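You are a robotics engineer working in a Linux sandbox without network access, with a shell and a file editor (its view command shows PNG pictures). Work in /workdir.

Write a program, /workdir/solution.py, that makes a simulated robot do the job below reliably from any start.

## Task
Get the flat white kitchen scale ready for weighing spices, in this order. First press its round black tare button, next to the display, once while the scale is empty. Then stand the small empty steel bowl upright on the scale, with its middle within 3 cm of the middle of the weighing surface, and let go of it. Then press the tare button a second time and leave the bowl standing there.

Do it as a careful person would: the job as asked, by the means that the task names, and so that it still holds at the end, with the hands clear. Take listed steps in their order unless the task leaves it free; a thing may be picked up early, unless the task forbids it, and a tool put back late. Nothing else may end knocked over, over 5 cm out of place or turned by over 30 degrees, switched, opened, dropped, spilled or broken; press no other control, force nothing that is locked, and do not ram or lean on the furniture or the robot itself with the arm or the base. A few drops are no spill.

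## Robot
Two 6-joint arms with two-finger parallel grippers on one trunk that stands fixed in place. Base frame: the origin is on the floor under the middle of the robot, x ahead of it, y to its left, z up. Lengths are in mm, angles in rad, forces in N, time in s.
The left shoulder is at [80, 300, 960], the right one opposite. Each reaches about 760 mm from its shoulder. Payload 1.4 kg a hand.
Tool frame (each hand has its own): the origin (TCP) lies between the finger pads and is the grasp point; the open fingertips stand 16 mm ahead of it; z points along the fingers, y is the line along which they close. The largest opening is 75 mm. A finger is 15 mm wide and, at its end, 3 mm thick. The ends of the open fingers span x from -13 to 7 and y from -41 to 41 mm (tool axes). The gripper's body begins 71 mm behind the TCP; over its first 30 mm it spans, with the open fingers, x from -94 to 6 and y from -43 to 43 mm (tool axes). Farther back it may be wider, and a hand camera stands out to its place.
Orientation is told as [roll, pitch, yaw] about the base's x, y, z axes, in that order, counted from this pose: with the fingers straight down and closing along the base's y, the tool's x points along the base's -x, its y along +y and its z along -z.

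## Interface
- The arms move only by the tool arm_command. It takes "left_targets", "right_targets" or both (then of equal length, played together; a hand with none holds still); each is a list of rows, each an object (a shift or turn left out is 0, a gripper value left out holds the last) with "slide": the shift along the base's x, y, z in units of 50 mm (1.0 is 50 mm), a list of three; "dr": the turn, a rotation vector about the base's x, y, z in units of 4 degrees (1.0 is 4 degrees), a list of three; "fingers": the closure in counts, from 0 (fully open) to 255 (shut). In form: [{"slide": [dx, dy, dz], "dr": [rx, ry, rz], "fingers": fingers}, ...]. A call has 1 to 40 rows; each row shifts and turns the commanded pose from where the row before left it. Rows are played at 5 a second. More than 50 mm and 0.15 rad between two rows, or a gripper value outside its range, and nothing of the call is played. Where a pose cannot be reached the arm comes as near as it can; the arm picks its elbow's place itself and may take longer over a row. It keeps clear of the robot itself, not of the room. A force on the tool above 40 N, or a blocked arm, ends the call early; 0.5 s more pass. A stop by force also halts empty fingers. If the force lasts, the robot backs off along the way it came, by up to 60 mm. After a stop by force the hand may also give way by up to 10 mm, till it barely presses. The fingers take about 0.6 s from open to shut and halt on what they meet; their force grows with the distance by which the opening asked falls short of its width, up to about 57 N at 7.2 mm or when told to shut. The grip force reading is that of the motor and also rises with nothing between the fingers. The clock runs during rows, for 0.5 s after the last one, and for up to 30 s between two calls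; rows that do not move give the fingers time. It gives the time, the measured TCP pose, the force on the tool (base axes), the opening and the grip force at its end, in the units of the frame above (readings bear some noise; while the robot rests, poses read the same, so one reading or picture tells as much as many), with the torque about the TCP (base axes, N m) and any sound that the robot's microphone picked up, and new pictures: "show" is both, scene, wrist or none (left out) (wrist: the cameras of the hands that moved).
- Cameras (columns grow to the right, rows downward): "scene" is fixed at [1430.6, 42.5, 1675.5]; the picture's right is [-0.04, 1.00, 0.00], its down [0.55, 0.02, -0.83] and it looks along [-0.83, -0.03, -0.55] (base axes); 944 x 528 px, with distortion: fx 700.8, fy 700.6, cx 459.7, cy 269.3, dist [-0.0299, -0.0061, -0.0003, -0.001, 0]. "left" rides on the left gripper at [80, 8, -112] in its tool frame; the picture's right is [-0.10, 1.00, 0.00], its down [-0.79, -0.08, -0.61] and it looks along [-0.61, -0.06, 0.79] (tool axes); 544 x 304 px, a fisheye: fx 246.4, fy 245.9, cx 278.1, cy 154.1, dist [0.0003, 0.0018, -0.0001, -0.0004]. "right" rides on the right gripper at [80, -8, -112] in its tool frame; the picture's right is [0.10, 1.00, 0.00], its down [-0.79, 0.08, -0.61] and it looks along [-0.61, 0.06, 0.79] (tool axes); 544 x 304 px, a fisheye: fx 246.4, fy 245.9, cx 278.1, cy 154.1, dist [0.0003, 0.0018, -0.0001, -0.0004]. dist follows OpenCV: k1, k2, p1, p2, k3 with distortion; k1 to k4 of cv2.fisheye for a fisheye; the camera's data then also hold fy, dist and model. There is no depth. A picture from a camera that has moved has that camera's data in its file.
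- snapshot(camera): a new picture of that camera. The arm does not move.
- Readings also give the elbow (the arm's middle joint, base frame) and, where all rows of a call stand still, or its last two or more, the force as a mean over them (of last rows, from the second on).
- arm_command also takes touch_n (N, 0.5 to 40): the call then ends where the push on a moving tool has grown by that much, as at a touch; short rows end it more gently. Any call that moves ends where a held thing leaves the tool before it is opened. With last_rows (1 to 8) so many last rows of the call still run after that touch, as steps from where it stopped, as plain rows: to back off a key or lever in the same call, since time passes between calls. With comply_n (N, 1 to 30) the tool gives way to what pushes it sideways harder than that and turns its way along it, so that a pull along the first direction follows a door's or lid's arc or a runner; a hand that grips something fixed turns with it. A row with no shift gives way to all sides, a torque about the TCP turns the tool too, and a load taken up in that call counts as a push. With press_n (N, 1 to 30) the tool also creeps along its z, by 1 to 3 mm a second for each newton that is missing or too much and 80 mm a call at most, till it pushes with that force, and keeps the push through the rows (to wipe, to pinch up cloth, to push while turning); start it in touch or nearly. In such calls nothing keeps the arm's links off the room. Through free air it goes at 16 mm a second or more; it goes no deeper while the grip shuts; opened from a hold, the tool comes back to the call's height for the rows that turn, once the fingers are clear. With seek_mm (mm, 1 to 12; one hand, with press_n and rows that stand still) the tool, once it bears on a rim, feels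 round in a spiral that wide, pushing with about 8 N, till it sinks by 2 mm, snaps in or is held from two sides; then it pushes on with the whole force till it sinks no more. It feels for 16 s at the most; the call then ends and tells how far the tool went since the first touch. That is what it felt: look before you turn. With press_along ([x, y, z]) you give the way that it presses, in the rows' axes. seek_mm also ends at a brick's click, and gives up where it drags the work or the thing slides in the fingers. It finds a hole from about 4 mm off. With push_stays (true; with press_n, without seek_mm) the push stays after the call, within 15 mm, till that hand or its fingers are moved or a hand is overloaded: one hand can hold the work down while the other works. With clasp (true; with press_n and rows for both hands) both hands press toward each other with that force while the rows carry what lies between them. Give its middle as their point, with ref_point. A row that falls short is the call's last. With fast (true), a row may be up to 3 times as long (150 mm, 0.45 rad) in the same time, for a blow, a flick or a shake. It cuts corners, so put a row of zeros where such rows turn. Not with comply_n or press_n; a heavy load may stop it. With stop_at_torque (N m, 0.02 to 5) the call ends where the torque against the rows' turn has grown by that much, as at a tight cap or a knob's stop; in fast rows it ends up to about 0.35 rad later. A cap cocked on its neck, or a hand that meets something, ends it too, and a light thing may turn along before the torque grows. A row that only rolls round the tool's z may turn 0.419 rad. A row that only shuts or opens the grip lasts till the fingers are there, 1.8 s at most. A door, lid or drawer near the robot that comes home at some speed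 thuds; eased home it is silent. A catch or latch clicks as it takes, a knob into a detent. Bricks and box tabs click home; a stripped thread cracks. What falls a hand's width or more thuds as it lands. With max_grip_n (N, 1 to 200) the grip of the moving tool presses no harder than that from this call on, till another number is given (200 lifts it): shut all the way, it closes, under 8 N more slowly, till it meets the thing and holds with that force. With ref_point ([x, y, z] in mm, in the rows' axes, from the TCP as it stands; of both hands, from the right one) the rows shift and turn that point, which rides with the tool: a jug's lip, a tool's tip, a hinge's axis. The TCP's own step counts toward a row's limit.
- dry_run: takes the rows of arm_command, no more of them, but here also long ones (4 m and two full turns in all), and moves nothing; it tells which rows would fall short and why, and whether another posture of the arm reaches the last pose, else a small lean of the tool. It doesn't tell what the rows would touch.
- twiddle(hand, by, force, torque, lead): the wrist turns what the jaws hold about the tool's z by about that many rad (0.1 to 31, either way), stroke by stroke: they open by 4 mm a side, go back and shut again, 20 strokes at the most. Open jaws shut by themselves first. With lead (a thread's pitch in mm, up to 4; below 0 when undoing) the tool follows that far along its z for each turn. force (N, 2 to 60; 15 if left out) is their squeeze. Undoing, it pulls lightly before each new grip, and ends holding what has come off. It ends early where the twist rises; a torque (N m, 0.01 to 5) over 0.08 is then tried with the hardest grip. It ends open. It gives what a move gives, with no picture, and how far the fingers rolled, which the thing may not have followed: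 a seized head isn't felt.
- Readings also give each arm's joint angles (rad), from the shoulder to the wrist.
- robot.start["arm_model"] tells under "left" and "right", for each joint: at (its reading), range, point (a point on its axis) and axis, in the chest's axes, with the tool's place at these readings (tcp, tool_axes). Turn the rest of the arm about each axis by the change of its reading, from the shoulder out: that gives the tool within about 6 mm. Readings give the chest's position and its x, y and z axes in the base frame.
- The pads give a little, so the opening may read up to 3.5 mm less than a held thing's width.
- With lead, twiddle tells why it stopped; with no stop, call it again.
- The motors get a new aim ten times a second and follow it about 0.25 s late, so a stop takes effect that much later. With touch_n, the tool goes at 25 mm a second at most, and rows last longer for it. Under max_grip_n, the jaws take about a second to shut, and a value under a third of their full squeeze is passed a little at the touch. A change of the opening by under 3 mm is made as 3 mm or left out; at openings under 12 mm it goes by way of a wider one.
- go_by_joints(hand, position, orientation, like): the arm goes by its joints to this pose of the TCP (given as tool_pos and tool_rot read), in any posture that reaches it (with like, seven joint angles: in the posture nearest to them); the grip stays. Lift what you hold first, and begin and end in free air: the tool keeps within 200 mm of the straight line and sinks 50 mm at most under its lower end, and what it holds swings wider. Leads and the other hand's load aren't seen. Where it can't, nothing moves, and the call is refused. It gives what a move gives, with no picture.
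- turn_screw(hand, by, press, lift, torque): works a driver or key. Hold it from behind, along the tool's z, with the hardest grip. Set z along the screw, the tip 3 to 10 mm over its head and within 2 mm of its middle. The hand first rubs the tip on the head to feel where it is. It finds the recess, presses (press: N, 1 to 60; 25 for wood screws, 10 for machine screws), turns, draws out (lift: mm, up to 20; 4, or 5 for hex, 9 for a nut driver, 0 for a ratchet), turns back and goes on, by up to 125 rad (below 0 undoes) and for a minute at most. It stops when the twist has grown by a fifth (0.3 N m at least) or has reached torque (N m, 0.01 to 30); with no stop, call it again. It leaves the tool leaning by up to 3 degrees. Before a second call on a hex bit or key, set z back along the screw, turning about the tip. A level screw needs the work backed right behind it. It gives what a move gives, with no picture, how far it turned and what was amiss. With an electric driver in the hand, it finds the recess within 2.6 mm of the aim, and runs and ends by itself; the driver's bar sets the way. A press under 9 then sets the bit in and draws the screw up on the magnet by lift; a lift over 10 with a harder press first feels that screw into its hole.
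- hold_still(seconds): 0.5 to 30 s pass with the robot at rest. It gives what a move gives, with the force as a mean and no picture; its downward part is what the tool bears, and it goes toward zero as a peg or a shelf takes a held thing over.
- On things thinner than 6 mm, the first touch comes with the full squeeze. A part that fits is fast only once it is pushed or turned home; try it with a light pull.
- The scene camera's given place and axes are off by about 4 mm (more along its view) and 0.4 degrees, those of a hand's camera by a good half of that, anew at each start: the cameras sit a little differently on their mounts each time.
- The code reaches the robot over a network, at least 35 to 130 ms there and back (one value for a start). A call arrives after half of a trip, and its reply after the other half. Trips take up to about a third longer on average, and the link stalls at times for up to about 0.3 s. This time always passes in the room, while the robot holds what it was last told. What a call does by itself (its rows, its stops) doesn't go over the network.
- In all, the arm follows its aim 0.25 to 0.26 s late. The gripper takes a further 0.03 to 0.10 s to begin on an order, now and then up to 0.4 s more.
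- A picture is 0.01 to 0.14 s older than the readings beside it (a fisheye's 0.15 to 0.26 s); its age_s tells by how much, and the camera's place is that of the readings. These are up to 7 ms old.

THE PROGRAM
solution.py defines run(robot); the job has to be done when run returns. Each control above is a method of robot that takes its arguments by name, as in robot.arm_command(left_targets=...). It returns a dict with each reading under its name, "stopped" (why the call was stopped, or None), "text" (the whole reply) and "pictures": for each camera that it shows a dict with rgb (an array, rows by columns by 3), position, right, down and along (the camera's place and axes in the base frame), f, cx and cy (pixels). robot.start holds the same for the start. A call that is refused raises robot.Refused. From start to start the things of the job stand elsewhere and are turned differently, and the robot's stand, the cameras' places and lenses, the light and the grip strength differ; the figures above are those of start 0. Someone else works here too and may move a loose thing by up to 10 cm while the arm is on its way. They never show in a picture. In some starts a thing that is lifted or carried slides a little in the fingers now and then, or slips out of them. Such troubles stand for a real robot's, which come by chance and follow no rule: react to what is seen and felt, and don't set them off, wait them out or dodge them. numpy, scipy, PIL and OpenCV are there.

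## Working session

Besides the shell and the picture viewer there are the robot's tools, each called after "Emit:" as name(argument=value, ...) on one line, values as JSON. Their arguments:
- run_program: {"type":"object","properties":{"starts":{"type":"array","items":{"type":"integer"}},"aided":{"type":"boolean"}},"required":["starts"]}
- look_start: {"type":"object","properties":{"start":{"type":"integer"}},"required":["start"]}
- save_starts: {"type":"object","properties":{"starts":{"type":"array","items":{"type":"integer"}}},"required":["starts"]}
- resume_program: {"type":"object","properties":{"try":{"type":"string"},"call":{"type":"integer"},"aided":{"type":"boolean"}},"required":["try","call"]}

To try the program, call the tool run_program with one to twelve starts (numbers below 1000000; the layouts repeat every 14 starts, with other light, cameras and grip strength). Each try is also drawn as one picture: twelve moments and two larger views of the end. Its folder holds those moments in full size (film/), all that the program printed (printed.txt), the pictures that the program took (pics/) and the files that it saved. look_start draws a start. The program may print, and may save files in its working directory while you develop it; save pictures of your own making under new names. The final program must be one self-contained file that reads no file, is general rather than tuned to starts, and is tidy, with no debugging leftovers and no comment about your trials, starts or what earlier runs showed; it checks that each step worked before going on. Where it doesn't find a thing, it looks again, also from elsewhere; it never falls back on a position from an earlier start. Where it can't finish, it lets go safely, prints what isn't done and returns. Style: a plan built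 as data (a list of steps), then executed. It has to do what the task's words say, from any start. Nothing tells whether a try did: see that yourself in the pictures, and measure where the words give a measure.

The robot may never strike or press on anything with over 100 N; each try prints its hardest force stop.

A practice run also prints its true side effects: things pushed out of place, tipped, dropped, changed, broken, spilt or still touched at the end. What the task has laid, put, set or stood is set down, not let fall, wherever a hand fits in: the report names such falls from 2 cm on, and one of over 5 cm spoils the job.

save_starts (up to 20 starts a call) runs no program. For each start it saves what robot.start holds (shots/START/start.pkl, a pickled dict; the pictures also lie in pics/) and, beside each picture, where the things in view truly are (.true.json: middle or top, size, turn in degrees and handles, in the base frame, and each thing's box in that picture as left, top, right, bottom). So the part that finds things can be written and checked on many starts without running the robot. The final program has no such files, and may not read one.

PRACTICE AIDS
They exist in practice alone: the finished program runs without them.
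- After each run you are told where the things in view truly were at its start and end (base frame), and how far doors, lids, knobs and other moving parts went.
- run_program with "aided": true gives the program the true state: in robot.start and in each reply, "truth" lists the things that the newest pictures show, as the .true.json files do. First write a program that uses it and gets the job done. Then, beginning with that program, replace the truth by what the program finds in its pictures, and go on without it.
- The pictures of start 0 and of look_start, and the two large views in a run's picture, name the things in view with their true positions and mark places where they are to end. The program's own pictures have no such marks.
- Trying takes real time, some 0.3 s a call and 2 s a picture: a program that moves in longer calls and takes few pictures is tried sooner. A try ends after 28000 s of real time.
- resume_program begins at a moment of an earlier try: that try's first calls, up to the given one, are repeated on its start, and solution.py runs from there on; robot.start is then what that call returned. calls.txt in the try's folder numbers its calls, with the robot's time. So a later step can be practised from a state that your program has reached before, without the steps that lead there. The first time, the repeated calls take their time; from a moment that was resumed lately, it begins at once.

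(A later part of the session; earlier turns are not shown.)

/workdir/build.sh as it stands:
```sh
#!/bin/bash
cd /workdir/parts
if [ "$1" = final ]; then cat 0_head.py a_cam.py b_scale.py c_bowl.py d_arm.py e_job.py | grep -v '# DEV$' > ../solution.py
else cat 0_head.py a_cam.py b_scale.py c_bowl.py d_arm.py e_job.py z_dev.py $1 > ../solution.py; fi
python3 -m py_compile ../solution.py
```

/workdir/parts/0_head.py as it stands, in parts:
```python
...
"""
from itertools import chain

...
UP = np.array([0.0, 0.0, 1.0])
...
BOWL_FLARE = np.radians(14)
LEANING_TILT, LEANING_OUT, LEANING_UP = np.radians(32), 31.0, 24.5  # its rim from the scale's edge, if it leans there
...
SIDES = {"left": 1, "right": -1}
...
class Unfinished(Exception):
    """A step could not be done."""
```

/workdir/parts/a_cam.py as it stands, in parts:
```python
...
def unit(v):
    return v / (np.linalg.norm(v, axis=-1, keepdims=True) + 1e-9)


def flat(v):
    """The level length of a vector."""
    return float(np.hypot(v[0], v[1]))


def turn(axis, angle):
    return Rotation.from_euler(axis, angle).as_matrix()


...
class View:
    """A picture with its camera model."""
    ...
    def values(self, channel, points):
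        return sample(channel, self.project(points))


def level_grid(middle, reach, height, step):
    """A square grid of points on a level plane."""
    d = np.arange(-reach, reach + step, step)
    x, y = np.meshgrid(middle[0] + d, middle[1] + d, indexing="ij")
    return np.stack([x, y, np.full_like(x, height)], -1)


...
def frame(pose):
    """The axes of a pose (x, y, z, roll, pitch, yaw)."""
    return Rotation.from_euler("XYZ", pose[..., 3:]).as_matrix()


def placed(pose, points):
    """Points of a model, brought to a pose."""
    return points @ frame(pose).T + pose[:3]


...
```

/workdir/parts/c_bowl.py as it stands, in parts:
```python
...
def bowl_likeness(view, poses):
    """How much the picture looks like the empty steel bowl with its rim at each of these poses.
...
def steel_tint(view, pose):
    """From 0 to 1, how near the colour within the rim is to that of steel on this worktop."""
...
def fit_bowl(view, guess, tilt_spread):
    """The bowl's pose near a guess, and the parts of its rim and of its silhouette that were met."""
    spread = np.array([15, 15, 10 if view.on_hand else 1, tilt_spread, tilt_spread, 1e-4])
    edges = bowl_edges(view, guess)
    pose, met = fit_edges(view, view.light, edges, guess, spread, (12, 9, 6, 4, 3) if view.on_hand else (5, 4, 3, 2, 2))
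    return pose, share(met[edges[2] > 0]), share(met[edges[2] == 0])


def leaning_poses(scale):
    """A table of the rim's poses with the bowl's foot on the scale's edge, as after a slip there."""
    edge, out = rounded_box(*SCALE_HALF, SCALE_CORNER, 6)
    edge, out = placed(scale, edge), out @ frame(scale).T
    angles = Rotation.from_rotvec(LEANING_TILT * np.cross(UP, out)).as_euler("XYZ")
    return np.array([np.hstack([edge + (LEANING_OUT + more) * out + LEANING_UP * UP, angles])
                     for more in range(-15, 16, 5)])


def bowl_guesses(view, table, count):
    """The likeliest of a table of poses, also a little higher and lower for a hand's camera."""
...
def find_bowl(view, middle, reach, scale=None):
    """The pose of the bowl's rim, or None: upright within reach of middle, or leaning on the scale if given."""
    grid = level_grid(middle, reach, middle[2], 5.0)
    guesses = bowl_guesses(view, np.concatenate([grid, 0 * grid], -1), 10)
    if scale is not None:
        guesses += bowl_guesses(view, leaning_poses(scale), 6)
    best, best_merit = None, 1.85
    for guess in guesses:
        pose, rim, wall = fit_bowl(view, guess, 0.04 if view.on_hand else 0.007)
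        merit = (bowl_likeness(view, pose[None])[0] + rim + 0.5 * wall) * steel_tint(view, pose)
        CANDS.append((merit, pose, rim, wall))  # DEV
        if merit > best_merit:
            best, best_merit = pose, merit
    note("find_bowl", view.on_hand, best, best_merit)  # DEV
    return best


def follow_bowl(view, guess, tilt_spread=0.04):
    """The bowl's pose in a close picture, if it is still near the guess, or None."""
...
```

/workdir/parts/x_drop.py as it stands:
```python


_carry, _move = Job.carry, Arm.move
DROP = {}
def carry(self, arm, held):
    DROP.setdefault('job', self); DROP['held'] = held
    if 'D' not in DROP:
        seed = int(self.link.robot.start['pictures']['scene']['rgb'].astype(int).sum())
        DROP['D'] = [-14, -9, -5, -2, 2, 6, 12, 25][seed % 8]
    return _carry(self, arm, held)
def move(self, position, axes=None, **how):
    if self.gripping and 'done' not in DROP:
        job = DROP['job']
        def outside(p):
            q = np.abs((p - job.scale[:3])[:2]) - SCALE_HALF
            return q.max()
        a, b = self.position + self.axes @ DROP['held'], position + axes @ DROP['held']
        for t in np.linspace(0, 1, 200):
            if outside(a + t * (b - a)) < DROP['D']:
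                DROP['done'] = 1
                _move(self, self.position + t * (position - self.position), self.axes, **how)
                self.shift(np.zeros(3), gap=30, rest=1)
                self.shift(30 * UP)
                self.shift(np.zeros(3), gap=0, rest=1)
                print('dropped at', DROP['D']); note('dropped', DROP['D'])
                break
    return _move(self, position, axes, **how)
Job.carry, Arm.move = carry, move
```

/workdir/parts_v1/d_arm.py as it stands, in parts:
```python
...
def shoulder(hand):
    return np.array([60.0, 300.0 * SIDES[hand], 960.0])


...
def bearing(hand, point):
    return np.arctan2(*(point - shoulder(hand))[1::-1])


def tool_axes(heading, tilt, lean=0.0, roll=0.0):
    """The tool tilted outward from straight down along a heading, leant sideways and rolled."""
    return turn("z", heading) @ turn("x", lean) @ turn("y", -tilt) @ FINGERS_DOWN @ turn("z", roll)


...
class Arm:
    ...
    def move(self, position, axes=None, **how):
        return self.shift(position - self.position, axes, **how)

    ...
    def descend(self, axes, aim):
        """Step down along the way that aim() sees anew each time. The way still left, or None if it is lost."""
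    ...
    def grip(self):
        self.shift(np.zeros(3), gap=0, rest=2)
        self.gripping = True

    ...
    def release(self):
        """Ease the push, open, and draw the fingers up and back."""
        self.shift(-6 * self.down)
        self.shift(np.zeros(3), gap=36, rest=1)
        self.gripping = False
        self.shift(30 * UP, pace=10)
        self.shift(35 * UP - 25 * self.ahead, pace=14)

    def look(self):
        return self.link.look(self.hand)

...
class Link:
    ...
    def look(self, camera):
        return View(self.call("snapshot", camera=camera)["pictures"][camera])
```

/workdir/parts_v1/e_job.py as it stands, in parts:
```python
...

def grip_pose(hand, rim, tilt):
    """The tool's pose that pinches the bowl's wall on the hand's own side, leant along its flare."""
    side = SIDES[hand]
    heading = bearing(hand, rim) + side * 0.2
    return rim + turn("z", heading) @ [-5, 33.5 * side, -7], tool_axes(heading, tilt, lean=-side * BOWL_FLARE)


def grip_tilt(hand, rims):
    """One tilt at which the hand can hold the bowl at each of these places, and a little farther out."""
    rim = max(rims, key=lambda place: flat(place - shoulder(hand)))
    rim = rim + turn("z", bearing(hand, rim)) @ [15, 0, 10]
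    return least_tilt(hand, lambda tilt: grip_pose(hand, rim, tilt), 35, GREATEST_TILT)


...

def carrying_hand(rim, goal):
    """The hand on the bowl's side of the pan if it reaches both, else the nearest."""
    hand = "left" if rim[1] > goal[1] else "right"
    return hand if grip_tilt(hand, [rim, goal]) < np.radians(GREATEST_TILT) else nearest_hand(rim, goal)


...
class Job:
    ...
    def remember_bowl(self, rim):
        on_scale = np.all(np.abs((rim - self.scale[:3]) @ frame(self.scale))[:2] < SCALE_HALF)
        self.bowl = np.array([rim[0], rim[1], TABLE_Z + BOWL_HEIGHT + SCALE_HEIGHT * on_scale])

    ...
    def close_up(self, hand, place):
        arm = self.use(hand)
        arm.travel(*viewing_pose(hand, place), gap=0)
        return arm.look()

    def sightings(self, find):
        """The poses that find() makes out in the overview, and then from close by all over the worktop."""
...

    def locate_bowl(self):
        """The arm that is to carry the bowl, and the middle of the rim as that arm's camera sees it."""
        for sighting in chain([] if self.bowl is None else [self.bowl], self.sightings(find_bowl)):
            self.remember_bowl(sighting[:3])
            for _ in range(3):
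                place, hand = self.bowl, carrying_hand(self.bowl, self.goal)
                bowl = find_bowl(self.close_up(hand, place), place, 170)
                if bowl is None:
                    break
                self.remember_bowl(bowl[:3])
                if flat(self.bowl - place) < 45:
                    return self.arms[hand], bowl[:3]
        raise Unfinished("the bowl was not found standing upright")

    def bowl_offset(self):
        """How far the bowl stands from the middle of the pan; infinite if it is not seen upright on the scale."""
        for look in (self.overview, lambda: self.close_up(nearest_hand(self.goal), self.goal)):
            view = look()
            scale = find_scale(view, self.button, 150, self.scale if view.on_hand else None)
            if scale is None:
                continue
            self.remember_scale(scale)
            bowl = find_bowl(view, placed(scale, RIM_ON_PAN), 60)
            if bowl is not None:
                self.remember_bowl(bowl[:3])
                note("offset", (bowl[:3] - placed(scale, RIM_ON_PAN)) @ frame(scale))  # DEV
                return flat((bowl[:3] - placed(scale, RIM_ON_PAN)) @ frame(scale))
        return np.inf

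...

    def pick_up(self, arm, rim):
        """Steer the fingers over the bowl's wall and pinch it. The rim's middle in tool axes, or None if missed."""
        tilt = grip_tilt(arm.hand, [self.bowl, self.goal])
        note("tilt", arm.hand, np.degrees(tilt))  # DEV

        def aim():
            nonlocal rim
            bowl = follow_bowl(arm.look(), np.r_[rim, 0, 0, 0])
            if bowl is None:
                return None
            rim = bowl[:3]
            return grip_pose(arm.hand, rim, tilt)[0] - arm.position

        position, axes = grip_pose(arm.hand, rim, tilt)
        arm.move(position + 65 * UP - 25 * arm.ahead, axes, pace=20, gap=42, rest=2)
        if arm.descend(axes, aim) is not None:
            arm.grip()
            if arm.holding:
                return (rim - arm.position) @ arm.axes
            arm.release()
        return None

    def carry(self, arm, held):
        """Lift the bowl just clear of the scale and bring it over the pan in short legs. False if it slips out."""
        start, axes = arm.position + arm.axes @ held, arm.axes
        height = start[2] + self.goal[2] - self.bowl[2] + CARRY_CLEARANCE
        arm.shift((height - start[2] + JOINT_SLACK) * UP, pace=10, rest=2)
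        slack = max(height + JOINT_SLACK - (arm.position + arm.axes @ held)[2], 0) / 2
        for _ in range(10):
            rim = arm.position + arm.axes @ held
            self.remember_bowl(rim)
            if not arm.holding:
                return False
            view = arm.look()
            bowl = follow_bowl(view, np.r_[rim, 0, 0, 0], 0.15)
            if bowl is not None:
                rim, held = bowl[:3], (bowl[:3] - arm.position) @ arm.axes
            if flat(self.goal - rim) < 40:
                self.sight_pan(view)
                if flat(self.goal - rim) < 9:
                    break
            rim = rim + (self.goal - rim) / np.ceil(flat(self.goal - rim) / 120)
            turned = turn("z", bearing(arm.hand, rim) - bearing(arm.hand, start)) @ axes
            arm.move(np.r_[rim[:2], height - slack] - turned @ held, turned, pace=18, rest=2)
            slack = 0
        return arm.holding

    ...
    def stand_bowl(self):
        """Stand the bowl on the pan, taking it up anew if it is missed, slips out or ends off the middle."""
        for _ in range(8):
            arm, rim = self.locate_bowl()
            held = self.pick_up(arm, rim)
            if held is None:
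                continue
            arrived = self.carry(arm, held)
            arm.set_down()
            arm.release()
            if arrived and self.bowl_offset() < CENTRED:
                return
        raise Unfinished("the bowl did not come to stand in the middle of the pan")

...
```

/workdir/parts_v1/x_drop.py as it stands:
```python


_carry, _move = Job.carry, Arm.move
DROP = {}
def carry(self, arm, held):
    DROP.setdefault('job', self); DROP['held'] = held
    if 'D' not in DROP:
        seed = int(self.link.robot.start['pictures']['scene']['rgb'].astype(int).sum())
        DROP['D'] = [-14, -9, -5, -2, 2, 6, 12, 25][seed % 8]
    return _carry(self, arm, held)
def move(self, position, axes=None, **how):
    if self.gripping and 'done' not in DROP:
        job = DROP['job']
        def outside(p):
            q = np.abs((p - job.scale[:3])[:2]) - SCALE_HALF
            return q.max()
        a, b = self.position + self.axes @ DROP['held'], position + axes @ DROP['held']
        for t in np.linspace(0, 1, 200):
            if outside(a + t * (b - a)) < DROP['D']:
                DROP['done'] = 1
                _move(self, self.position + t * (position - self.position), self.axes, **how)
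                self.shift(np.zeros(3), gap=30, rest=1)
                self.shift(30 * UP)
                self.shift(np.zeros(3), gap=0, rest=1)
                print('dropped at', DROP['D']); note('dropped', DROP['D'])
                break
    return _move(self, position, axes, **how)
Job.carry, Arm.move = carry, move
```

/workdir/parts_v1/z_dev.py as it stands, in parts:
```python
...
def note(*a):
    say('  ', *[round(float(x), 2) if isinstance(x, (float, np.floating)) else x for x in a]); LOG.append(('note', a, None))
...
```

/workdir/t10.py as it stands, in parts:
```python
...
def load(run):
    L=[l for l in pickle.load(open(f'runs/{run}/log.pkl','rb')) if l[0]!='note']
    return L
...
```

```bash
cd /workdir && python3 - <<'EOF'
def sub(p,a,b):
    s=open(p).read(); assert s.count(a)==1,(p,a,s.count(a)); open(p,'w').write(s.replace(a,b))
p='parts/c_bowl.py'
sub(p,'''fit_bowl(view, guess, 0.04 if view.on_hand else 0.007)''','''fit_bowl(view, guess, 0.1 if leaning(guess) else 0.04 if view.on_hand else 0.007)''')
sub(p,'''def leaning_poses(scale):''','''def leaning(bowl):
    return frame(bowl)[2, 2] < np.cos(LEANING_TILT / 2)


def leaning_poses(scale):''')
p='parts/e_job.py'
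sub(p,'''def grip_pose(hand, rim, tilt):
    """The tool's pose that pinches the bowl's wall on the hand's own side, leant along its flare."""
    side = SIDES[hand]
    heading = bearing(hand, rim) + side * 0.2
    return rim + turn("z", heading) @ [-5, 33.5 * side, -7], tool_axes(heading, tilt, lean=-side * BOWL_FLARE)
''','''def grip_pose(hand, bowl, tilt):
    """The tool's pose that pinches the bowl's wall along its flare, on the hand's own side unless that one is low."""
    side, heading = SIDES[hand], bearing(hand, bowl[:3])
    if side * (frame(bowl) @ turn("z", heading))[2, 1] < -0.2:
        side = -side
    heading += side * 0.2
    return placed(bowl, turn("z", heading) @ [-5, 33.5 * side, -7]), tool_axes(heading, tilt, lean=-side * BOWL_FLARE)
''')
sub(p,'''lambda tilt: grip_pose(hand, rim, tilt), 35''','''lambda tilt: grip_pose(hand, upright(rim), tilt), 35''')
sub(p,'''def carrying_hand(rim, goal):
    """The hand on the bowl's side of the pan if it reaches both, else the nearest."""
    hand =''','''def carrying_hand(bowl, goal):
    """The hand that a leaning bowl faces; else the one on its side of the pan if it reaches both, else the nearest."""
    rim = bowl[:3]
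    if leaning(bowl):
        return max(SIDES, key=lambda hand: frame(bowl)[:, 2] @ unit(shoulder(hand) - rim))
    hand =''')
s=open(p).read()
a=s.index('    def locate_bowl(self):'); b=s.index('    def bowl_offset(self):')
s=s[:a]+'''    def locate_bowl(self):
        """The arm that is to carry the bowl, and the rim's pose as that arm's camera sees it."""
        find = partial(find_bowl, scale=self.scale)
        for bowl in chain([] if self.bowl is None else [upright(self.bowl)], self.sightings(find)):
            self.remember_bowl(bowl[:3])
            for _ in range(3):
                place, hand = self.bowl, carrying_hand(bowl, self.goal)
                bowl = find(self.close_up(hand, place), place, 170)
                if bowl is None:
                    break
                self.remember_bowl(bowl[:3])
                if flat(self.bowl - place) < 45:
                    return self.arms[hand], bowl
        raise Unfinished("the bowl was not found with its mouth up")

'''+s[b:]
a=s.index('    def pick_up(self, arm, rim):'); b=s.index('    def carry(self, arm, held):')
s=s[:a]+'''    def pick_up(self, arm, bowl):
        """Steer the fingers over the bowl's wall and pinch it. The rim's middle in tool axes, or None if missed."""
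        position, axes = grip_pose(arm.hand, bowl, grip_tilt(arm.hand, [self.bowl, self.goal]))
        note("tilt", arm.hand, np.degrees(grip_tilt(arm.hand, [self.bowl, self.goal])))  # DEV
        rim = bowl[:3]

        def aim():
            nonlocal rim
            seen = follow_bowl(arm.look(), np.r_[rim, bowl[3:]])
            if seen is None:
                return None
            rim = seen[:3]
            return position + rim - bowl[:3] - arm.position

        arm.move(position + 65 * UP - 25 * arm.ahead, axes, pace=20, gap=42, rest=2)
        if arm.descend(axes, aim) is not None:
            arm.grip()
            if arm.holding:
                return (rim - arm.position) @ arm.axes
            arm.release()
        return None

'''+s[b:]
s=s.replace('follow_bowl(view, np.r_[rim, 0, 0, 0], 0.15)','follow_bowl(view, upright(rim), 0.15)')
s=s.replace('''            arm, rim = self.locate_bowl()
            held = self.pick_up(arm, rim)''','''            arm, bowl = self.locate_bowl()
            held = self.pick_up(arm, bowl)''')
open(p,'w').write(s)
sub('parts/a_cam.py','''def placed(pose, points):''','''def upright(places):
    """The poses at these places that are not turned."""
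    return np.concatenate([places, 0 * places], -1)


def placed(pose, points):''')
sub('parts/c_bowl.py','''    grid = level_grid(middle, reach, middle[2], 5.0)
    guesses = bowl_guesses(view, np.concatenate([grid, 0 * grid], -1), 10)''','''    guesses = bowl_guesses(view, upright(level_grid(middle, reach, middle[2], 5.0)), 10)''')
sub('parts/0_head.py','from itertools import chain','from functools import partial\nfrom itertools import chain')
EOF
./build.sh; python3 t26.py | awk '{print}' | cut -c1-150; cat > t27.py <<'EOF'
exec(open('t10.py').read().split("if __name__")[0])
from multiprocessing import Pool
def one(run):
    LL=pickle.load(open(run+'/log.pkl','rb')); out=[]
    scl=[l[1][2] for l in LL if l[0]=='note' and l[1][0]=='find_scale'][0]; scl=np.r_[scl[:2],918,0,0,np.radians(scl[5])]
    for l in [l for l in LL if l[0]=='snapshot'][::3]:
        v=View(list(l[2]['pictures'].values())[0])
        m=[]
        for g in bowl_guesses(v,leaning_poses(scl),6):
            pose,rim,wall=fit_bowl(v,g,0.1); m.append(((bowl_likeness(v,pose[None])[0]+rim+.5*wall)*steel_tint(v,pose),pose))
        if m:
            b=max(m,key=lambda x:x[0]); t=[t for t in l[2]['truth'] if t['name']=='small steel bowl']
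            out.append((round(b[0],2),run,l[1]['camera'],b[1][:3].round(),t[0]['centre'] if t else None))
    return out
with Pool(4) as P: R=sum(P.map(one,sorted(glob.glob('runs/01[234]_start*'))),[])
R.sort(key=lambda r:-r[0]); print(len(R))
for r in R[:15]: print(r)
EOF
nproc; python3 t27.py
```

```text
38 right [492.0, -21.0, 926.0] 29 upright 1.79 lean 2.68 (0.92 1.00) [2.4 6.4 6.7] [  6.3 -30.2] 1.5s dist 219
38 scene [492.0, -21.0, 926.0] 29 upright 1.90 lean 2.49 (0.79 0.80) [5.4 2.8 0.5] [  4.9 -29.6] 0.5s dist 918
38 right [492.0, -21.0, 926.0] 29 upright 1.79 lean 2.68 (0.98 1.00) [2.5 7.9 6.9] [  6.5 -30.3] 1.5s dist 214
38 left [492.0, -21.0, 926.0] 29 upright 1.91 lean 2.09 (0.75 0.53) [  0.9 -10.4  -0.1] [ -2.7 -32.4] 1.5s dist 313
38 right [492.0, -21.0, 926.0] 29 upright 1.81 lean 2.57 (0.94 0.88) [1.7 8.7 6. ] [  7.3 -30.9] 1.5s dist 232
38 left [492.0, -21.0, 926.0] 29 upright 1.14 lean 1.33 (0.52 0.44) [ 11.1 -51.3 -18.4] [ -6.4 -32.2] 1.4s dist 249
38 left [492.0, -21.0, 926.0] 29 upright 1.73 lean 2.21 (0.75 0.78) [-3.2  0.5  8.9] [  0.1 -30.1] 1.5s dist 426
38 left [492.0, -21.0, 926.0] 29 upright 1.00 lean 0.56 (0.11 0.14) [ 79.3  55.6 -25.5] [-31.4  -1.3] 1.3s dist 383
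38 right [492.0, -21.0, 926.0] 29 upright 1.84 lean 2.43 (0.67 0.75) [-1.3 11.3  7.3] [  2.4 -28.8] 1.6s dist 288
38 right [492.0, -21.0, 926.0] 29 upright 1.46 lean 2.22 (0.88 0.59) [ 5.7  6.3 -2.4] [  4.1 -29.3] 1.4s dist 215
38 right [492.0, -21.0, 926.0] 29 upright 1.48 lean 2.46 (0.85 0.74) [-8.7  4.5  5. ] [  2.5 -32.1] 1.5s dist 391
39 left [520.0, 88.0, 927.0] 34 upright 1.74 lean 2.51 (0.88 0.62) [-0.3  8.9 -4. ] [-31.4  -4.7] 1.5s dist 225
39 scene [520.0, 88.0, 927.0] 34 upright 1.59 lean 2.42 (0.75 0.97) [4.1 9.1 0.4] [-34.2  -6.9] 0.5s dist 999
39 left [520.0, 88.0, 927.0] 34 upright 1.52 lean 1.83 (0.65 0.38) [ -7.1  -1.4 -10.6] [-27.2 -14.4] 1.5s dist 275
39 left [520.0, 88.0, 927.0] 34 upright 2.10 lean 1.63 (0.69 0.33) [ 208.5 -114.    18.5] [ 4.2 24. ] 0.8s dist 176
39 left [520.0, 88.0, 927.0] 34 upright 1.71 lean 2.19 (0.60 0.75) [ 1.8  5.7 -8.4] [-30.2  -6.2] 0.9s dist 200
39 left [520.0, 88.0, 927.0] 34 upright 1.72 lean 1.63 (0.79 0.28) [ 179.  -110.5   21.5] [ 2.5 28.4] 0.9s dist 359
39 left [520.0, 88.0, 927.0] 34 upright 1.50 lean 1.49 (0.75 0.12) [200.3 -55.5  13.3] [ 3.9 26.5] 0.8s dist 292
39 right [520.0, 88.0, 927.0] 34 upright 1.29 lean 1.59 (0.52 0.95) [3.9 0.8 1.6] [-32.2  -6.9] 0.9s dist 371
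39 right [520.0, 88.0, 927.0] 34 upright 1.39 lean 1.48 (0.42 0.17) [103.8  14.1  20.6] [-30.    0.8] 0.8s dist 308
39 right [520.0, 88.0, 927.0] 34 upright 1.65 lean 1.50 (0.40 0.28) [82.8  3.5 12. ] [-29.5   1.5] 0.9s dist 491
39 right [520.0, 88.0, 927.0] 34 upright 1.02 lean 0.98 (0.09 0.15) [   3.2 -219.4    1.6] [ 11.6 -30.3] 0.8s dist 450
40 left [595.0, 139.0, 927.0] 35 upright 1.69 lean 2.43 (0.83 0.72) [-8.8  0.6 -5. ] [-36.2   3. ] 0.9s dist 228
40 scene [595.0, 139.0, 927.0] 35 upright 1.33 lean 2.13 (0.69 0.90) [-0.7 -4.5  0.4] [-35.2   0.2] 0.3s dist 1008
40 left [595.0, 139.0, 927.0] 35 upright 1.81 lean 2.64 (0.94 0.79) [-11.2   4.7  -8.3] [-35.8   2.8] 0.9s dist 319
40 left [595.0, 139.0, 927.0] 35 upright 1.59 lean 2.36 (0.79 0.61) [-4.6  1.8 -5.5] [-36.4   2.3] 0.9s dist 202
40 left [595.0, 139.0, 927.0] 35 upright 1.86 lean 2.39 (0.75 0.66) [-8.8  5.7 -3.6] [-34.7   4. ] 0.9s dist 369
40 left [595.0, 139.0, 927.0] 35 upright 1.75 lean 2.26 (0.79 0.54) [-3. -1. -1.] [-34.9   3.4] 1.4s dist 283
40 right [595.0, 139.0, 927.0] 35 upright 1.32 lean 1.14 (0.58 0.53) [103.9 -99.    6.9] [ 0.5 37. ] 1.5s dist 450
40 right [595.0, 139.0, 927.0] 35 upright 1.44 lean 1.44 (0.67 0.10) [ 32.9   3.8 -21. ] [-28.    1.5] 1.3s dist 376
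40 right [595.0, 139.0, 927.0] 35 upright 1.40 lean 1.68 (0.73 0.23) [ 33.2 -15.9 -10.7] [-29.4   2.5] 1.0s dist 566
40 right [595.0, 139.0, 927.0] 35 upright 0.96 lean 0.98 (0.95 0.23) [ 96.1 -32.3  21.3] [-3.1 27.1] 1.1s dist 513
40 scene [595.0, 139.0, 927.0] 35 upright 1.33 lean 2.15 (0.71 0.90) [-0.7 -4.6  0.4] [-35.2   0.2] 0.4s dist 1008
41 left [581.0, 92.0, 926.0] 31 upright 1.63 lean 2.30 (0.83 0.41) [ 1.7 -6.2 14.1] [-31.5  -0.7] 1.1s dist 248
41 scene [581.0, 92.0, 926.0] 31 upright 1.50 lean 1.98 (0.67 1.00) [-8.1  7.8  0.5] [-30.   0.] 0.3s dist 962
41 left [581.0, 92.0, 926.0] 31 upright 1.24 lean 1.39 (0.50 0.50) [ 43.4 -17.7 -15.1] [-36.3  -0.3] 1.2s dist 317
41 left [581.0, 92.0, 926.0] 31 upright 1.75 lean 2.25 (0.81 0.50) [ 3.6 -1.9 12. ] [-31.1  -0.5] 0.8s dist 209
41 left [581.0, 92.0, 926.0] 31 upright 1.63 lean 2.30 (0.81 0.50) [-0.3  6.7 11.7] [-29.8   0.5] 1.0s dist 387
41 left [581.0, 92.0, 926.0] 31 upright 1.56 lean 1.77 (0.48 0.83) [ 8.9 -7.4  3.4] [-32.6  -3. ] 1.0s dist 311
41 right [581.0, 92.0, 926.0] 31 upright 1.28 lean 1.18 (0.48 0.40) [ 83.7 -12.7  20.5] [-30.6  11.7] 1.0s dist 410
41 right [581.0, 92.0, 926.0] 31 upright 1.15 lean 1.01 (0.25 0.25) [42.2 24.8 10.5] [-33.9  -1.3] 0.9s dist 330
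41 right [581.0, 92.0, 926.0] 31 upright 1.58 lean 1.78 (0.69 0.40) [28.   8.4 12. ] [-33.3  -0.6] 1.4s dist 521
41 right [581.0, 92.0, 926.0] 31 upright 1.28 lean 1.15 (0.81 0.12) [125.7  -7.1 -15.1] [-7.5 26.2] 1.1s dist 467
41 scene [581.0, 92.0, 926.0] 31 upright 1.46 lean 1.96 (0.67 0.97) [-8.   7.6  0.5] [-30.1  -0.1] 0.3s dist 962
42 right [525.0, 38.0, 927.0] 35 upright 1.42 lean 1.58 (0.40 0.72) [ 1.7 -6.5 -7.8] [-35.6  -8. ] 0.9s dist 249
42 scene [525.0, 38.0, 927.0] 35 upright 1.15 lean 1.90 (0.62 1.00) [ 0.4 -2.6  0.4] [-34.2  -6.6] 0.4s dist 928
42 left [525.0, 38.0, 927.0] 35 upright 1.16 lean 1.54 (0.33 0.81) [-3.5  5.5  0. ] [-28.8  -9.7] 0.9s dist 298
42 left [525.0, 38.0, 927.0] 35 upright 1.81 lean 2.30 (0.98 0.00) [-0.2  3.5 -0.7] [-33.3  -4.1] 1.3s dist 208
42 left [525.0, 38.0, 927.0] 35 upright 1.77 lean 2.26 (0.77 0.64) [-0.2 -4.  -4.7] [-33.6  -5.8] 1.5s dist 391
42 left [525.0, 38.0, 927.0] 35 upright 1.14 lean 0.72 (0.10 0.14) [ 45.6   5.  -14.3] [-31.7   0.5] 1.1s dist 337
42 right [525.0, 38.0, 927.0] 35 upright 1.08 lean 1.67 (0.52 0.80) [ 1.7 -8.5 -8.3] [-37.4  -6.5] 1.4s dist 341
42 right [525.0, 38.0, 927.0] 35 upright 1.33 lean 1.30 (0.31 0.17) [72.2 -1.3 18.6] [-30.3   0.7] 1.4s dist 267
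42 right [525.0, 38.0, 927.0] 35 upright 1.52 lean 1.56 (0.54 0.33) [81.7 11.5  6.3] [-31.6   2.7] 1.3s dist 449
42 right [525.0, 38.0, 927.0] 35 upright 1.22 lean 1.21 (0.43 0.23) [115.3  13.7   0.9] [-30.7   1.2] 1.2s dist 404
42 scene [525.0, 38.0, 927.0] 35 upright 1.34 lean 1.90 (0.62 0.97) [ 0.5 -2.6  0.4] [-34.1  -6.7] 0.4s dist 928
2
274
(np.float64(1.83), 'runs/014_start26', 'left', array([706.,  91., 939.]), [516.0, 258.0, 955.0])
(np.float64(1.66), 'runs/013_start15', 'left', array([746., 126., 929.]), [470.0, 318.0, 918.0])
(np.float64(1.61), 'runs/014_start26', 'left', array([734.,  87., 935.]), [600.0, 24.0, 953.0])
(np.float64(1.6), 'runs/013_start18', 'scene', array([698., -34., 942.]), [593.0, -76.0, 936.0])
(np.float64(1.58), 'runs/012_start8', 'left', array([ 665., -225.,  957.]), [414.0, 81.0, 918.0])
(np.float64(1.58), 'runs/013_start10', 'right', array([ 709., -180.,  956.]), [439.0, -47.0, 918.0])
(np.float64(1.57), 'runs/012_start3', 'left', array([711.,  48., 921.]), [411.0, 205.0, 959.0])
(np.float64(1.56), 'runs/012_start9', 'left', array([740.,  28., 934.]), [543.0, 211.0, 951.0])
(np.float64(1.55), 'runs/014_start33', 'right', array([ 738., -172.,  934.]), [579.0, -23.0, 952.0])
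(np.float64(1.54), 'runs/014_start28', 'right', array([525.,  70., 926.]), [450.0, 122.0, 918.0])
(np.float64(1.53), 'runs/013_start11', 'left', array([752.,  44., 923.]), [530.0, 54.0, 958.0])
(np.float64(1.52), 'runs/013_start13', 'left', array([565., 111., 963.]), [603.0, -24.0, 953.0])
(np.float64(1.5), 'runs/013_start15', 'left', array([741.,  83., 941.]), [611.0, 34.0, 957.0])
(np.float64(1.49), 'runs/013_start17', 'left', array([698., 116., 927.]), [466.0, 149.0, 950.0])
(np.float64(1.48), 'runs/013_start12', 'scene', array([ 626., -138.,  942.]), [594.0, 30.0, 936.0])
```

```bash
cd /workdir && ./build.sh x_drop.py
```

```text
(no output)
```

Emit:
run_program(starts=[38,39,40,41,42,45,46,47,48,49], aided=true)

```text
start 38: the program ran to its end; ended at 156 s after 93 calls; force stops 0; side effects: none; picture: runs/023_start38/film.png
truly, at the start (base frame, mm): kitchen scale tare button middle [655.0, -176.0, 919.0], slid to -0.0 (shut 0.0, open 2.0); small steel bowl middle [437.0, 34.0, 918.0], turned -46.0 degrees; kitchen scale pan top [600.0, -72.0, 918.0], turned 0.0 degrees; kitchen scale middle [600.0, -90.0, 909.0], turned 0.0 degrees; spoon middle [665.0, 150.0, 909.0], turned 86.0 degrees; small dough ball middle [698.0, 379.0, 914.0]
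truly, at the end (base frame, mm): kitchen scale tare button middle [655.0, -176.0, 919.0], slid to -0.0 (shut 0.0, open 2.0); small steel bowl middle [602.0, -74.0, 936.0], turned -58.0 degrees; kitchen scale pan top [600.0, -72.0, 918.0], turned 0.0 degrees
truly, parts that move: kitchen scale tare button slides from 0 (shut) to 2 (open) mm: -0 at the start, -0 to 2 on the way, -0 at the end
dropped at -9
Done: the bowl stands on the tared scale.
clicks 2 grips 2 []

start 39: the program ran to its end; ended at 157 s after 91 calls; force stops 0; side effects: none; picture: runs/023_start39/film.png
truly, at the start (base frame, mm): kitchen scale tare button middle [655.0, -126.0, 919.0], slid to -0.0 (shut 0.0, open 2.0); small steel bowl middle [393.0, 195.0, 918.0], turned 33.0 degrees; kitchen scale pan top [600.0, -22.0, 918.0], turned 0.0 degrees; spoon middle [665.0, 200.0, 909.0], turned 86.0 degrees; kitchen scale middle [600.0, -40.0, 909.0], turned 0.0 degrees; small dough ball middle [698.0, 429.0, 914.0]
truly, at the end (base frame, mm): kitchen scale tare button middle [655.0, -131.0, 919.0], slid to -0.0 (shut 0.0, open 2.0); small steel bowl middle [606.0, -10.0, 936.0], turned 15.0 degrees; kitchen scale pan top [605.0, -25.0, 918.0], turned -2.0 degrees
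truly, parts that move: kitchen scale tare button slides from 0 (shut) to 2 (open) mm: -0 at the start, -0 to 2 on the way, -0 at the end
dropped at 2
Done: the bowl stands on the tared scale.
clicks 2 grips 2 []

start 40: the program ran to its end; ended at 158 s after 91 calls; force stops 0; side effects: none; picture: runs/023_start40/film.png
truly, at the start (base frame, mm): kitchen scale tare button middle [655.0, -76.0, 919.0], slid to -0.0 (shut 0.0, open 2.0); small steel bowl middle [524.0, 255.0, 918.0], turned 56.0 degrees; kitchen scale pan top [600.0, 28.0, 918.0], turned 0.0 degrees; spoon middle [665.0, 250.0, 909.0], turned 86.0 degrees; kitchen scale middle [600.0, 10.0, 909.0], turned 0.0 degrees; small dough ball middle [698.0, 479.0, 914.0]
truly, at the end (base frame, mm): kitchen scale tare button middle [655.0, -76.0, 919.0], slid to -0.0 (shut 0.0, open 2.0); small steel bowl middle [598.0, 28.0, 936.0], turned 28.0 degrees; kitchen scale pan top [600.0, 28.0, 918.0], turned 0.0 degrees
truly, parts that move: kitchen scale tare button slides from 0 (shut) to 2 (open) mm: -0 at the start, -0 to 2 on the way, -0 at the end; dial turns from 0 (shut) to 355 (open) degrees: 0 at the start, 0 to 0 on the way, 0 at the end
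dropped at -2
Done: the bowl stands on the tared scale.
clicks 2 grips 2 []

start 41: the program ran to its end; ended at 153 s after 90 calls; force stops 0; side effects: none; picture: runs/023_start41/film.png
truly, at the start (base frame, mm): kitchen scale tare button middle [655.0, -126.0, 919.0], slid to -0.0 (shut 0.0, open 2.0); small steel bowl middle [479.0, 289.0, 918.0], turned 80.0 degrees; kitchen scale pan top [600.0, -22.0, 918.0], turned 0.0 degrees; spoon middle [665.0, 200.0, 909.0], turned 86.0 degrees; kitchen scale middle [600.0, -40.0, 909.0], turned 0.0 degrees; small dough ball middle [698.0, 429.0, 914.0]
truly, at the end (base frame, mm): kitchen scale tare button middle [655.0, -126.0, 919.0], slid to -0.0 (shut 0.0, open 2.0); small steel bowl middle [603.0, -28.0, 936.0], turned 68.0 degrees; kitchen scale pan top [600.0, -22.0, 918.0], turned 0.0 degrees
truly, parts that move: kitchen scale tare button slides from 0 (shut) to 2 (open) mm: -0 at the start, -0 to 2 on the way, -0 at the end; dial turns from 0 (shut) to 355 (open) degrees: 0 at the start, 0 to 0 on the way, 0 at the end
dropped at -9
Done: the bowl stands on the tared scale.
clicks 2 grips 2 []

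start 42: the program ran to its end; ended at 283 s after 190 calls; force stops 0; side effects: none; picture: runs/023_start42/film.png
truly, at the start (base frame, mm): kitchen scale tare button middle [655.0, -176.0, 919.0], slid to -0.0 (shut 0.0, open 2.0); small steel bowl middle [450.0, 122.0, 918.0], turned -20.0 degrees; kitchen scale pan top [600.0, -72.0, 918.0], turned 0.0 degrees; kitchen scale middle [600.0, -90.0, 909.0], turned 0.0 degrees; spoon middle [665.0, 150.0, 909.0], turned 86.0 degrees; small dough ball middle [698.0, 379.0, 914.0]
truly, at the end (base frame, mm): kitchen scale tare button middle [655.0, -174.0, 919.0], slid to -0.0 (shut 0.0, open 2.0); small steel bowl middle [496.0, 49.0, 918.0], turned -36.0 degrees; kitchen scale pan top [596.0, -72.0, 918.0], turned 2.0 degrees
truly, parts that move: kitchen scale tare button slides from 0 (shut) to 2 (open) mm: -0 at the start, -0 to 1.7 on the way, -0 at the end
dropped at 25
Stopped: the bowl did not come to stand in the middle of the pan. Not done: stand the bowl in the middle of the pan; press tare with the bowl on the scale; see that the bowl still stands there; take the hands away.
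clicks 1 grips 1 []

start 45: the program ran to its end; ended at 158 s after 89 calls; force stops 0; side effects: none; picture: runs/023_start45/film.png
truly, at the start (base frame, mm): kitchen scale tare button middle [655.0, -76.0, 919.0], slid to -0.0 (shut 0.0, open 2.0); small steel bowl middle [412.0, 208.0, 918.0], turned -94.0 degrees; kitchen scale pan top [600.0, 28.0, 918.0], turned 0.0 degrees; spoon middle [665.0, 250.0, 909.0], turned 86.0 degrees; kitchen scale middle [600.0, 10.0, 909.0], turned 0.0 degrees; small dough ball middle [698.0, 479.0, 914.0]
truly, at the end (base frame, mm): kitchen scale tare button middle [655.0, -76.0, 919.0], slid to -0.0 (shut 0.0, open 2.0); small steel bowl middle [591.0, 27.0, 936.0], turned -107.0 degrees; kitchen scale pan top [600.0, 28.0, 918.0], turned 0.0 degrees
truly, parts that move: kitchen scale tare button slides from 0 (shut) to 2 (open) mm: -0 at the start, -0 to 2 on the way, -0 at the end
dropped at -9
Done: the bowl stands on the tared scale.
clicks 2 grips 2 []

start 46: the program ran to its end; ended at 227 s after 143 calls; force stops 0; side effects: none; picture: runs/023_start46/film.png
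truly, at the start (base frame, mm): kitchen scale tare button middle [655.0, -176.0, 919.0], slid to -0.0 (shut 0.0, open 2.0); small steel bowl middle [567.0, 261.0, 918.0], turned 56.0 degrees; kitchen scale pan top [600.0, -72.0, 918.0], turned 0.0 degrees; kitchen scale middle [600.0, -90.0, 909.0], turned 0.0 degrees; spoon middle [665.0, 150.0, 909.0], turned 86.0 degrees; small dough ball middle [698.0, 379.0, 914.0]
truly, at the end (base frame, mm): kitchen scale tare button middle [655.0, -176.0, 919.0], slid to -0.0 (shut 0.0, open 2.0); small steel bowl middle [597.0, -76.0, 936.0], turned 155.0 degrees; kitchen scale pan top [597.0, -74.0, 918.0], turned 2.0 degrees
truly, parts that move: kitchen scale tare button slides from 0 (shut) to 2 (open) mm: -0 at the start, -0 to 2 on the way, -0 at the end; dial turns from 0 (shut) to 355 (open) degrees: 0 at the start, 0 to 0 on the way, 0 at the end
dropped at 25
Done: the bowl stands on the tared scale.
clicks 2 grips 2 []

start 47: the program ran to its end; ended at 167 s after 93 calls; force stops 0; side effects: none; picture: runs/023_start47/film.png
truly, at the start (base frame, mm): kitchen scale tare button middle [655.0, -176.0, 919.0], slid to -0.0 (shut 0.0, open 2.0); small steel bowl middle [507.0, 151.0, 918.0], turned -146.0 degrees; kitchen scale pan top [600.0, -72.0, 918.0], turned 0.0 degrees; kitchen scale middle [600.0, -90.0, 909.0], turned 0.0 degrees; spoon middle [665.0, 150.0, 909.0], turned 86.0 degrees; small dough ball middle [698.0, 379.0, 914.0]
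truly, at the end (base frame, mm): kitchen scale tare button middle [655.0, -176.0, 919.0], slid to -0.0 (shut 0.0, open 2.0); small steel bowl middle [595.0, -65.0, 936.0], turned -154.0 degrees; kitchen scale pan top [600.0, -72.0, 918.0], turned 0.0 degrees
truly, parts that move: kitchen scale tare button slides from 0 (shut) to 2 (open) mm: -0 at the start, -0 to 2 on the way, -0 at the end; dial turns from 0 (shut) to 355 (open) degrees: 0 at the start, 0 to 0 on the way, 0 at the end
dropped at 12
Done: the bowl stands on the tared scale.
clicks 2 grips 2 []

start 48: the program ran to its end; ended at 168 s after 98 calls; force stops 0; side effects: none; picture: runs/023_start48/film.png
truly, at the start (base frame, mm): kitchen scale tare button middle [655.0, -126.0, 919.0], slid to -0.0 (shut 0.0, open 2.0); small steel bowl middle [530.0, 319.0, 918.0], turned 85.0 degrees; kitchen scale pan top [600.0, -22.0, 918.0], turned 0.0 degrees; spoon middle [665.0, 200.0, 909.0], turned 86.0 degrees; kitchen scale middle [600.0, -40.0, 909.0], turned 0.0 degrees; small dough ball middle [698.0, 429.0, 914.0]; pastry brush middle [755.0, 220.0, 906.0], turned 94.0 degrees
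truly, at the end (base frame, mm): kitchen scale tare button middle [655.0, -126.0, 919.0], slid to -0.0 (shut 0.0, open 2.0); small steel bowl middle [599.0, -25.0, 936.0], turned 37.0 degrees; kitchen scale pan top [600.0, -22.0, 918.0], turned 0.0 degrees
truly, parts that move: kitchen scale tare button slides from 0 (shut) to 2 (open) mm: -0 at the start, -0 to 2 on the way, -0 at the end; dial turns from 0 (shut) to 355 (open) degrees: 0 at the start, 0 to 0 on the way, 0 at the end
dropped at -14
Done: the bowl stands on the tared scale.
clicks 2 grips 2 []

start 49: the program ran to its end; ended at 178 s after 95 calls; force stops 0; side effects: none; picture: runs/023_start49/film.png
truly, at the start (base frame, mm): kitchen scale tare button middle [655.0, -176.0, 919.0], slid to -0.0 (shut 0.0, open 2.0); small steel bowl middle [534.0, 253.0, 918.0], turned -1.0 degrees; kitchen scale pan top [600.0, -72.0, 918.0], turned 0.0 degrees; kitchen scale middle [600.0, -90.0, 909.0], turned 0.0 degrees; spoon middle [665.0, 150.0, 909.0], turned 86.0 degrees; small dough ball middle [698.0, 379.0, 914.0]
truly, at the end (base frame, mm): kitchen scale tare button middle [655.0, -176.0, 919.0], slid to -0.0 (shut 0.0, open 2.0); small steel bowl middle [604.0, -84.0, 936.0], turned -44.0 degrees; kitchen scale pan top [600.0, -72.0, 918.0], turned 0.0 degrees
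truly, parts that move: kitchen scale tare button slides from 0 (shut) to 2 (open) mm: -0 at the start, -0 to 2 on the way, -0 at the end; dial turns from 0 (shut) to 355 (open) degrees: 0 at the start, 0 to 0 on the way, 0 at the end
dropped at 2
Done: the bowl stands on the tared scale.
clicks 2 grips 2 []
```

```bash
cd /workdir && grep -A110 dropped runs/023_start42/dev.txt | cut -c1-150
```

```text
   dropped 25
38 71.8 r [ 14.4 -22.8 -40.4] -> [537.2, -12.0, 946.9] gap 0.0  
39 73.2 r [1.4 1.2 6. ] -> [538.3, -11.5, 951.6] gap 0.0  
40 74.4 r [0. 0. 0.] -> [538.0, -11.6, 951.6] gap 36.1  
41 76.3 r [ 0.  0. 30.] -> [538.5, -11.5, 984.6] gap 36.1  
42 78.7 r [-19.2 -16.   35. ] -> [521.9, -25.1, 1017.5] gap 36.1  
43 81.5 r [-33.3  18.3  -2.3] -> [487.3, -10.7, 1024.4] gap 0.0  
44 look right truth [497.0, 50.0, 918.0] 0 
   find_bowl True [494.7  41.5 934.2  -0.    0.   -0. ] 2.65
   tilt right 39.0
45 85.8 r [ -2.6   5.4 -32. ] -> [484.2, -3.4, 984.1] gap 41.7  
46 look right truth [497.0, 50.0, 918.0] 0 
   follow_bowl [497.9  42.  932.7] [ 3.2  0.6 -1.6] [-1.3  2.8] [83.3 88.2]
47 88.6 r [ 24.1  13.1 -32. ] -> [505.7, 7.7, 959.4] gap 41.7  
48 look right truth [497.0, 50.0, 918.0] 0 
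   follow_bowl [498.6  43.3 933.2] [0.8 1.3 0.5] [-1.4  3. ] [87.5 94.4]
49 91.2 r [  3.3   3.4 -18.2] -> [511.8, 11.6, 946.6] gap 41.7  
50 look right truth [497.0, 50.0, 918.0] 0 
   follow_bowl [498.4  43.5 933.3] [-0.2  0.1  0.1] [-1.3  3. ] [83.3 94.4]
51 93.5 r [ -3.   -0.4 -11.1] -> [509.9, 11.5, 936.7] gap 41.7  
52 look right truth [497.0, 50.0, 918.0] 0 
   follow_bowl [498.5  44.  933.6] [0.1 0.5 0.3] [-1.2  3. ] [79.2 94.7]
53 95.6 r [ -1.    0.2 -10. ] -> [512.5, 13.4, 934.0] gap 41.7  
54 look right truth [497.0, 50.0, 918.0] 0 
   follow_bowl [497.8  44.2 933.1] [-0.7  0.3 -0.4] [-1.2  2.9] [72.9 94.7]
55 97.9 r [-4.3 -1.4 -7.7] -> [512.3, 14.2, 933.3] gap 41.7  
56 look right truth [497.0, 50.0, 918.0] 0 
   follow_bowl [497.2  44.9 932.9] [-0.6  0.7 -0.2] [-1.2  2.7] [75.  97.4]
57 100.2 r [-4.7 -1.6 -7.2] -> [511.8, 14.9, 933.2] gap 41.7  
58 look right truth [497.0, 50.0, 918.0] 0 
   follow_bowl [496.9  45.5 932.7] [-0.3  0.6 -0.3] [-1.4  2.8] [77.1 97.4]
59 102.6 r [-4.5 -1.7 -7.4] -> [511.6, 15.0, 932.9] gap 41.7  
60 look right truth [497.0, 50.0, 918.0] 0 
   follow_bowl [496.6  45.4 932.4] [-0.3 -0.  -0.2] [-1.3  2.8] [75.  97.4]
61 104.9 r [-4.6 -1.8 -7.3] -> [511.6, 14.9, 932.4] gap 41.7  
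62 look right truth [497.0, 50.0, 918.0] 0 
   follow_bowl [496.4  45.5 931.9] [-0.1  0.1 -0.5] [-1.4  2.9] [79.2 97.5]
63 107.4 r [ 0.   0.  87.6] -> [490.4, 3.3, 978.4] gap 41.7  
64 110.2 r [-28.   12.8  37.2] -> [462.0, 16.9, 1015.9] gap 0.0  
65 look right truth [497.0, 50.0, 918.0] 0 
   find_bowl True [494.6  39.6 935.4  -0.    0.    0. ] 2.58
   tilt right 39.0
66 114.3 r [ 23.1 -24.9 -22.4] -> [484.6, -6.9, 986.0] gap 42.3  
67 look right truth [497.0, 50.0, 918.0] 0 
   follow_bowl [498.   41.9 932.7] [ 3.4  2.3 -2.7] [-1.4  2.9] [87.5 88.9]
68 117.2 r [ 23.6  16.5 -33.1] -> [505.4, 7.4, 960.5] gap 42.3  
69 look right truth [497.0, 50.0, 918.0] 0 
   follow_bowl [498.2  43.8 933.1] [0.2 1.8 0.3] [-1.3  3. ] [87.5 97.2]
70 119.7 r [  3.    4.1 -18.9] -> [511.3, 13.1, 947.4] gap 42.3  
71 look right truth [497.0, 50.0, 918.0] 0 
   follow_bowl [497.7  44.9 933.3] [-0.5  1.1  0.3] [-1.4  3. ] [83.3 94.4]
72 122.0 r [ -3.4  -0.5 -11.5] -> [509.7, 12.9, 935.8] gap 42.3  
73 look right truth [497.0, 50.0, 918.0] 0 
   follow_bowl [497.7  45.6 933.4] [-0.   0.7  0. ] [-1.2  3. ] [79.2 97.4]
74 124.4 r [-1.8  0.4 -9.3] -> [511.4, 14.8, 934.1] gap 42.3  
75 look right truth [497.0, 50.0, 918.0] 0 
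   follow_bowl [497.2  45.9 933.1] [-0.5  0.3 -0.3] [-1.3  2.9] [72.9 97.5]
76 126.7 r [-4.  -1.2 -7.9] -> [511.7, 15.2, 933.7] gap 42.3  
77 look right truth [497.0, 50.0, 918.0] 0 
   follow_bowl [496.7  45.8 932.8] [-0.5 -0.  -0.2] [-1.3  2.9] [72.9 95. ]
78 129.1 r [-4.8 -1.7 -7.7] -> [511.5, 15.0, 933.1] gap 42.3  
79 look right truth [497.0, 50.0, 918.0] 0 
   follow_bowl [496.5  45.7 932.5] [-0.1 -0.1 -0.3] [-1.3  3.1] [ 79.2 100. ]
80 131.4 r [-4.7 -1.6 -7.4] -> [511.2, 15.1, 932.7] gap 42.3  
81 look right truth [497.0, 50.0, 918.0] 0 
   follow_bowl [496.5  46.1 932.3] [-0.1  0.4 -0.2] [-1.4  3.1] [77.1 97.5]
82 133.7 r [-4.5 -1.3 -7.3] -> [511.1, 15.4, 932.6] gap 42.3  
83 look right truth [497.0, 50.0, 918.0] 0 
   follow_bowl [496.2  45.9 931.9] [-0.3 -0.3 -0.4] [-1.4  3.1] [79.2 97.5]
84 136.3 r [ 0.   0.  87.4] -> [489.9, 5.2, 977.6] gap 42.3  
85 139.0 r [-26.3  10.2  38.4] -> [463.1, 17.2, 1014.9] gap 0.0  
86 look right truth [497.0, 50.0, 918.0] 0 
   find_bowl True [495.   40.2 935.1  -0.    0.   -0. ] 2.61
   tilt right 39.0
87 142.9 r [ 22.7 -25.  -21.8] -> [484.8, -6.4, 986.6] gap 42.6  
88 look right truth [497.0, 50.0, 918.0] 0 
   follow_bowl [497.6  41.8 932.5] [ 2.6  1.7 -2.5] [-1.4  2.9] [85.4 88.2]
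89 145.8 r [ 23.1  16.  -33.5] -> [505.3, 7.2, 960.4] gap 42.6  
90 look right truth [497.0, 50.0, 918.0] 0 
   follow_bowl [497.9  43.3 933.4] [0.3 1.4 0.9] [-1.2  3. ] [85.4 97.2]
91 148.3 r [  2.9   3.8 -18.7] -> [511.5, 12.5, 947.9] gap 42.6  
92 look right truth [497.0, 50.0, 918.0] 0 
   follow_bowl [497.9  44.2 933.5] [-0.   0.9  0.1] [-1.2  3. ] [83.3 92.1]
93 150.7 r [ -3.3  -0.6 -11.7] -> [509.5, 12.3, 937.5] gap 42.6  
94 look right truth [497.0, 50.0, 918.0] 0 
   follow_bowl [497.6  45.4 933.3] [-0.3  1.1 -0.2] [-1.3  2.9] [83.3 94.7]
95 152.8 r [ -1.6   0.8 -11.1] -> [510.5, 13.8, 933.9] gap 42.6  
96 look right truth [497.0, 50.0, 918.0] 0 
   follow_bowl [496.7  45.5 933.2] [-1.   0.1 -0.1] [-1.3  2.7] [77.1 95. ]
97 155.1 r [-3.6 -0.6 -7.6] -> [510.9, 14.3, 933.6] gap 42.6  
98 look right truth [497.0, 50.0, 918.0] 0 
   follow_bowl [496.7  45.8 932.8] [ 0.1  0.3 -0.5] [-1.3  2.9] [77.1 97.5]
99 157.4 r [-3.9 -0.8 -7.7] -> [510.9, 14.6, 933.1] gap 42.6  
100 look right truth [497.0, 50.0, 918.0] 0 
   follow_bowl [496.7  46.1 932.5] [-0.   0.3 -0.3] [-1.3  2.9] [75.  92.5]
101 159.7 r [-3.9 -0.8 -7.5] -> [510.7, 14.7, 932.8] gap 42.6  
102 look right truth [497.0, 50.0, 918.0] 0 
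   follow_bowl [496.2  46.1 932.4] [-0.5  0.  -0.1] [-1.4  2.8] [81.2 92.5]
103 162.0 r [-4.3 -0.9 -7.4] -> [510.7, 14.9, 932.6] gap 42.3  
104 look right truth [497.0, 50.0, 918.0] 0 
   follow_bowl [496.1  46.2 932.1] [-0.1  0.1 -0.3] [-1.3  3.1] [81.2 90. ]
105 164.5 r [ 0.   0.  87.4] -> [491.7, 6.1, 976.5] gap 42.6  
106 167.3 r [-29.1   8.8  39.1] -> [461.7, 17.7, 1016.5] gap 0.0  
107 look right truth [497.0, 50.0, 918.0] 0 
   find_bowl True [494.8  40.1 934.8  -0.    0.    0. ] 2.59
   tilt right 39.0
108 171.2 r [ 24.1 -25.8 -23.5] -> [484.4, -5.6, 984.6] gap 42.3  
109 look right truth [497.0, 50.0, 918.0] 0 
   follow_bowl [497.6  42.2 932.9] [ 2.8  2.1 -1.8] [-1.4  3.2] [87.5 88.2]
110 174.2 r [ 23.5  15.5 -32.2] -> [506.5, 8.1, 962.0] gap 42.3  
111 look right truth [497.0, 50.0, 918.0] 0 
```

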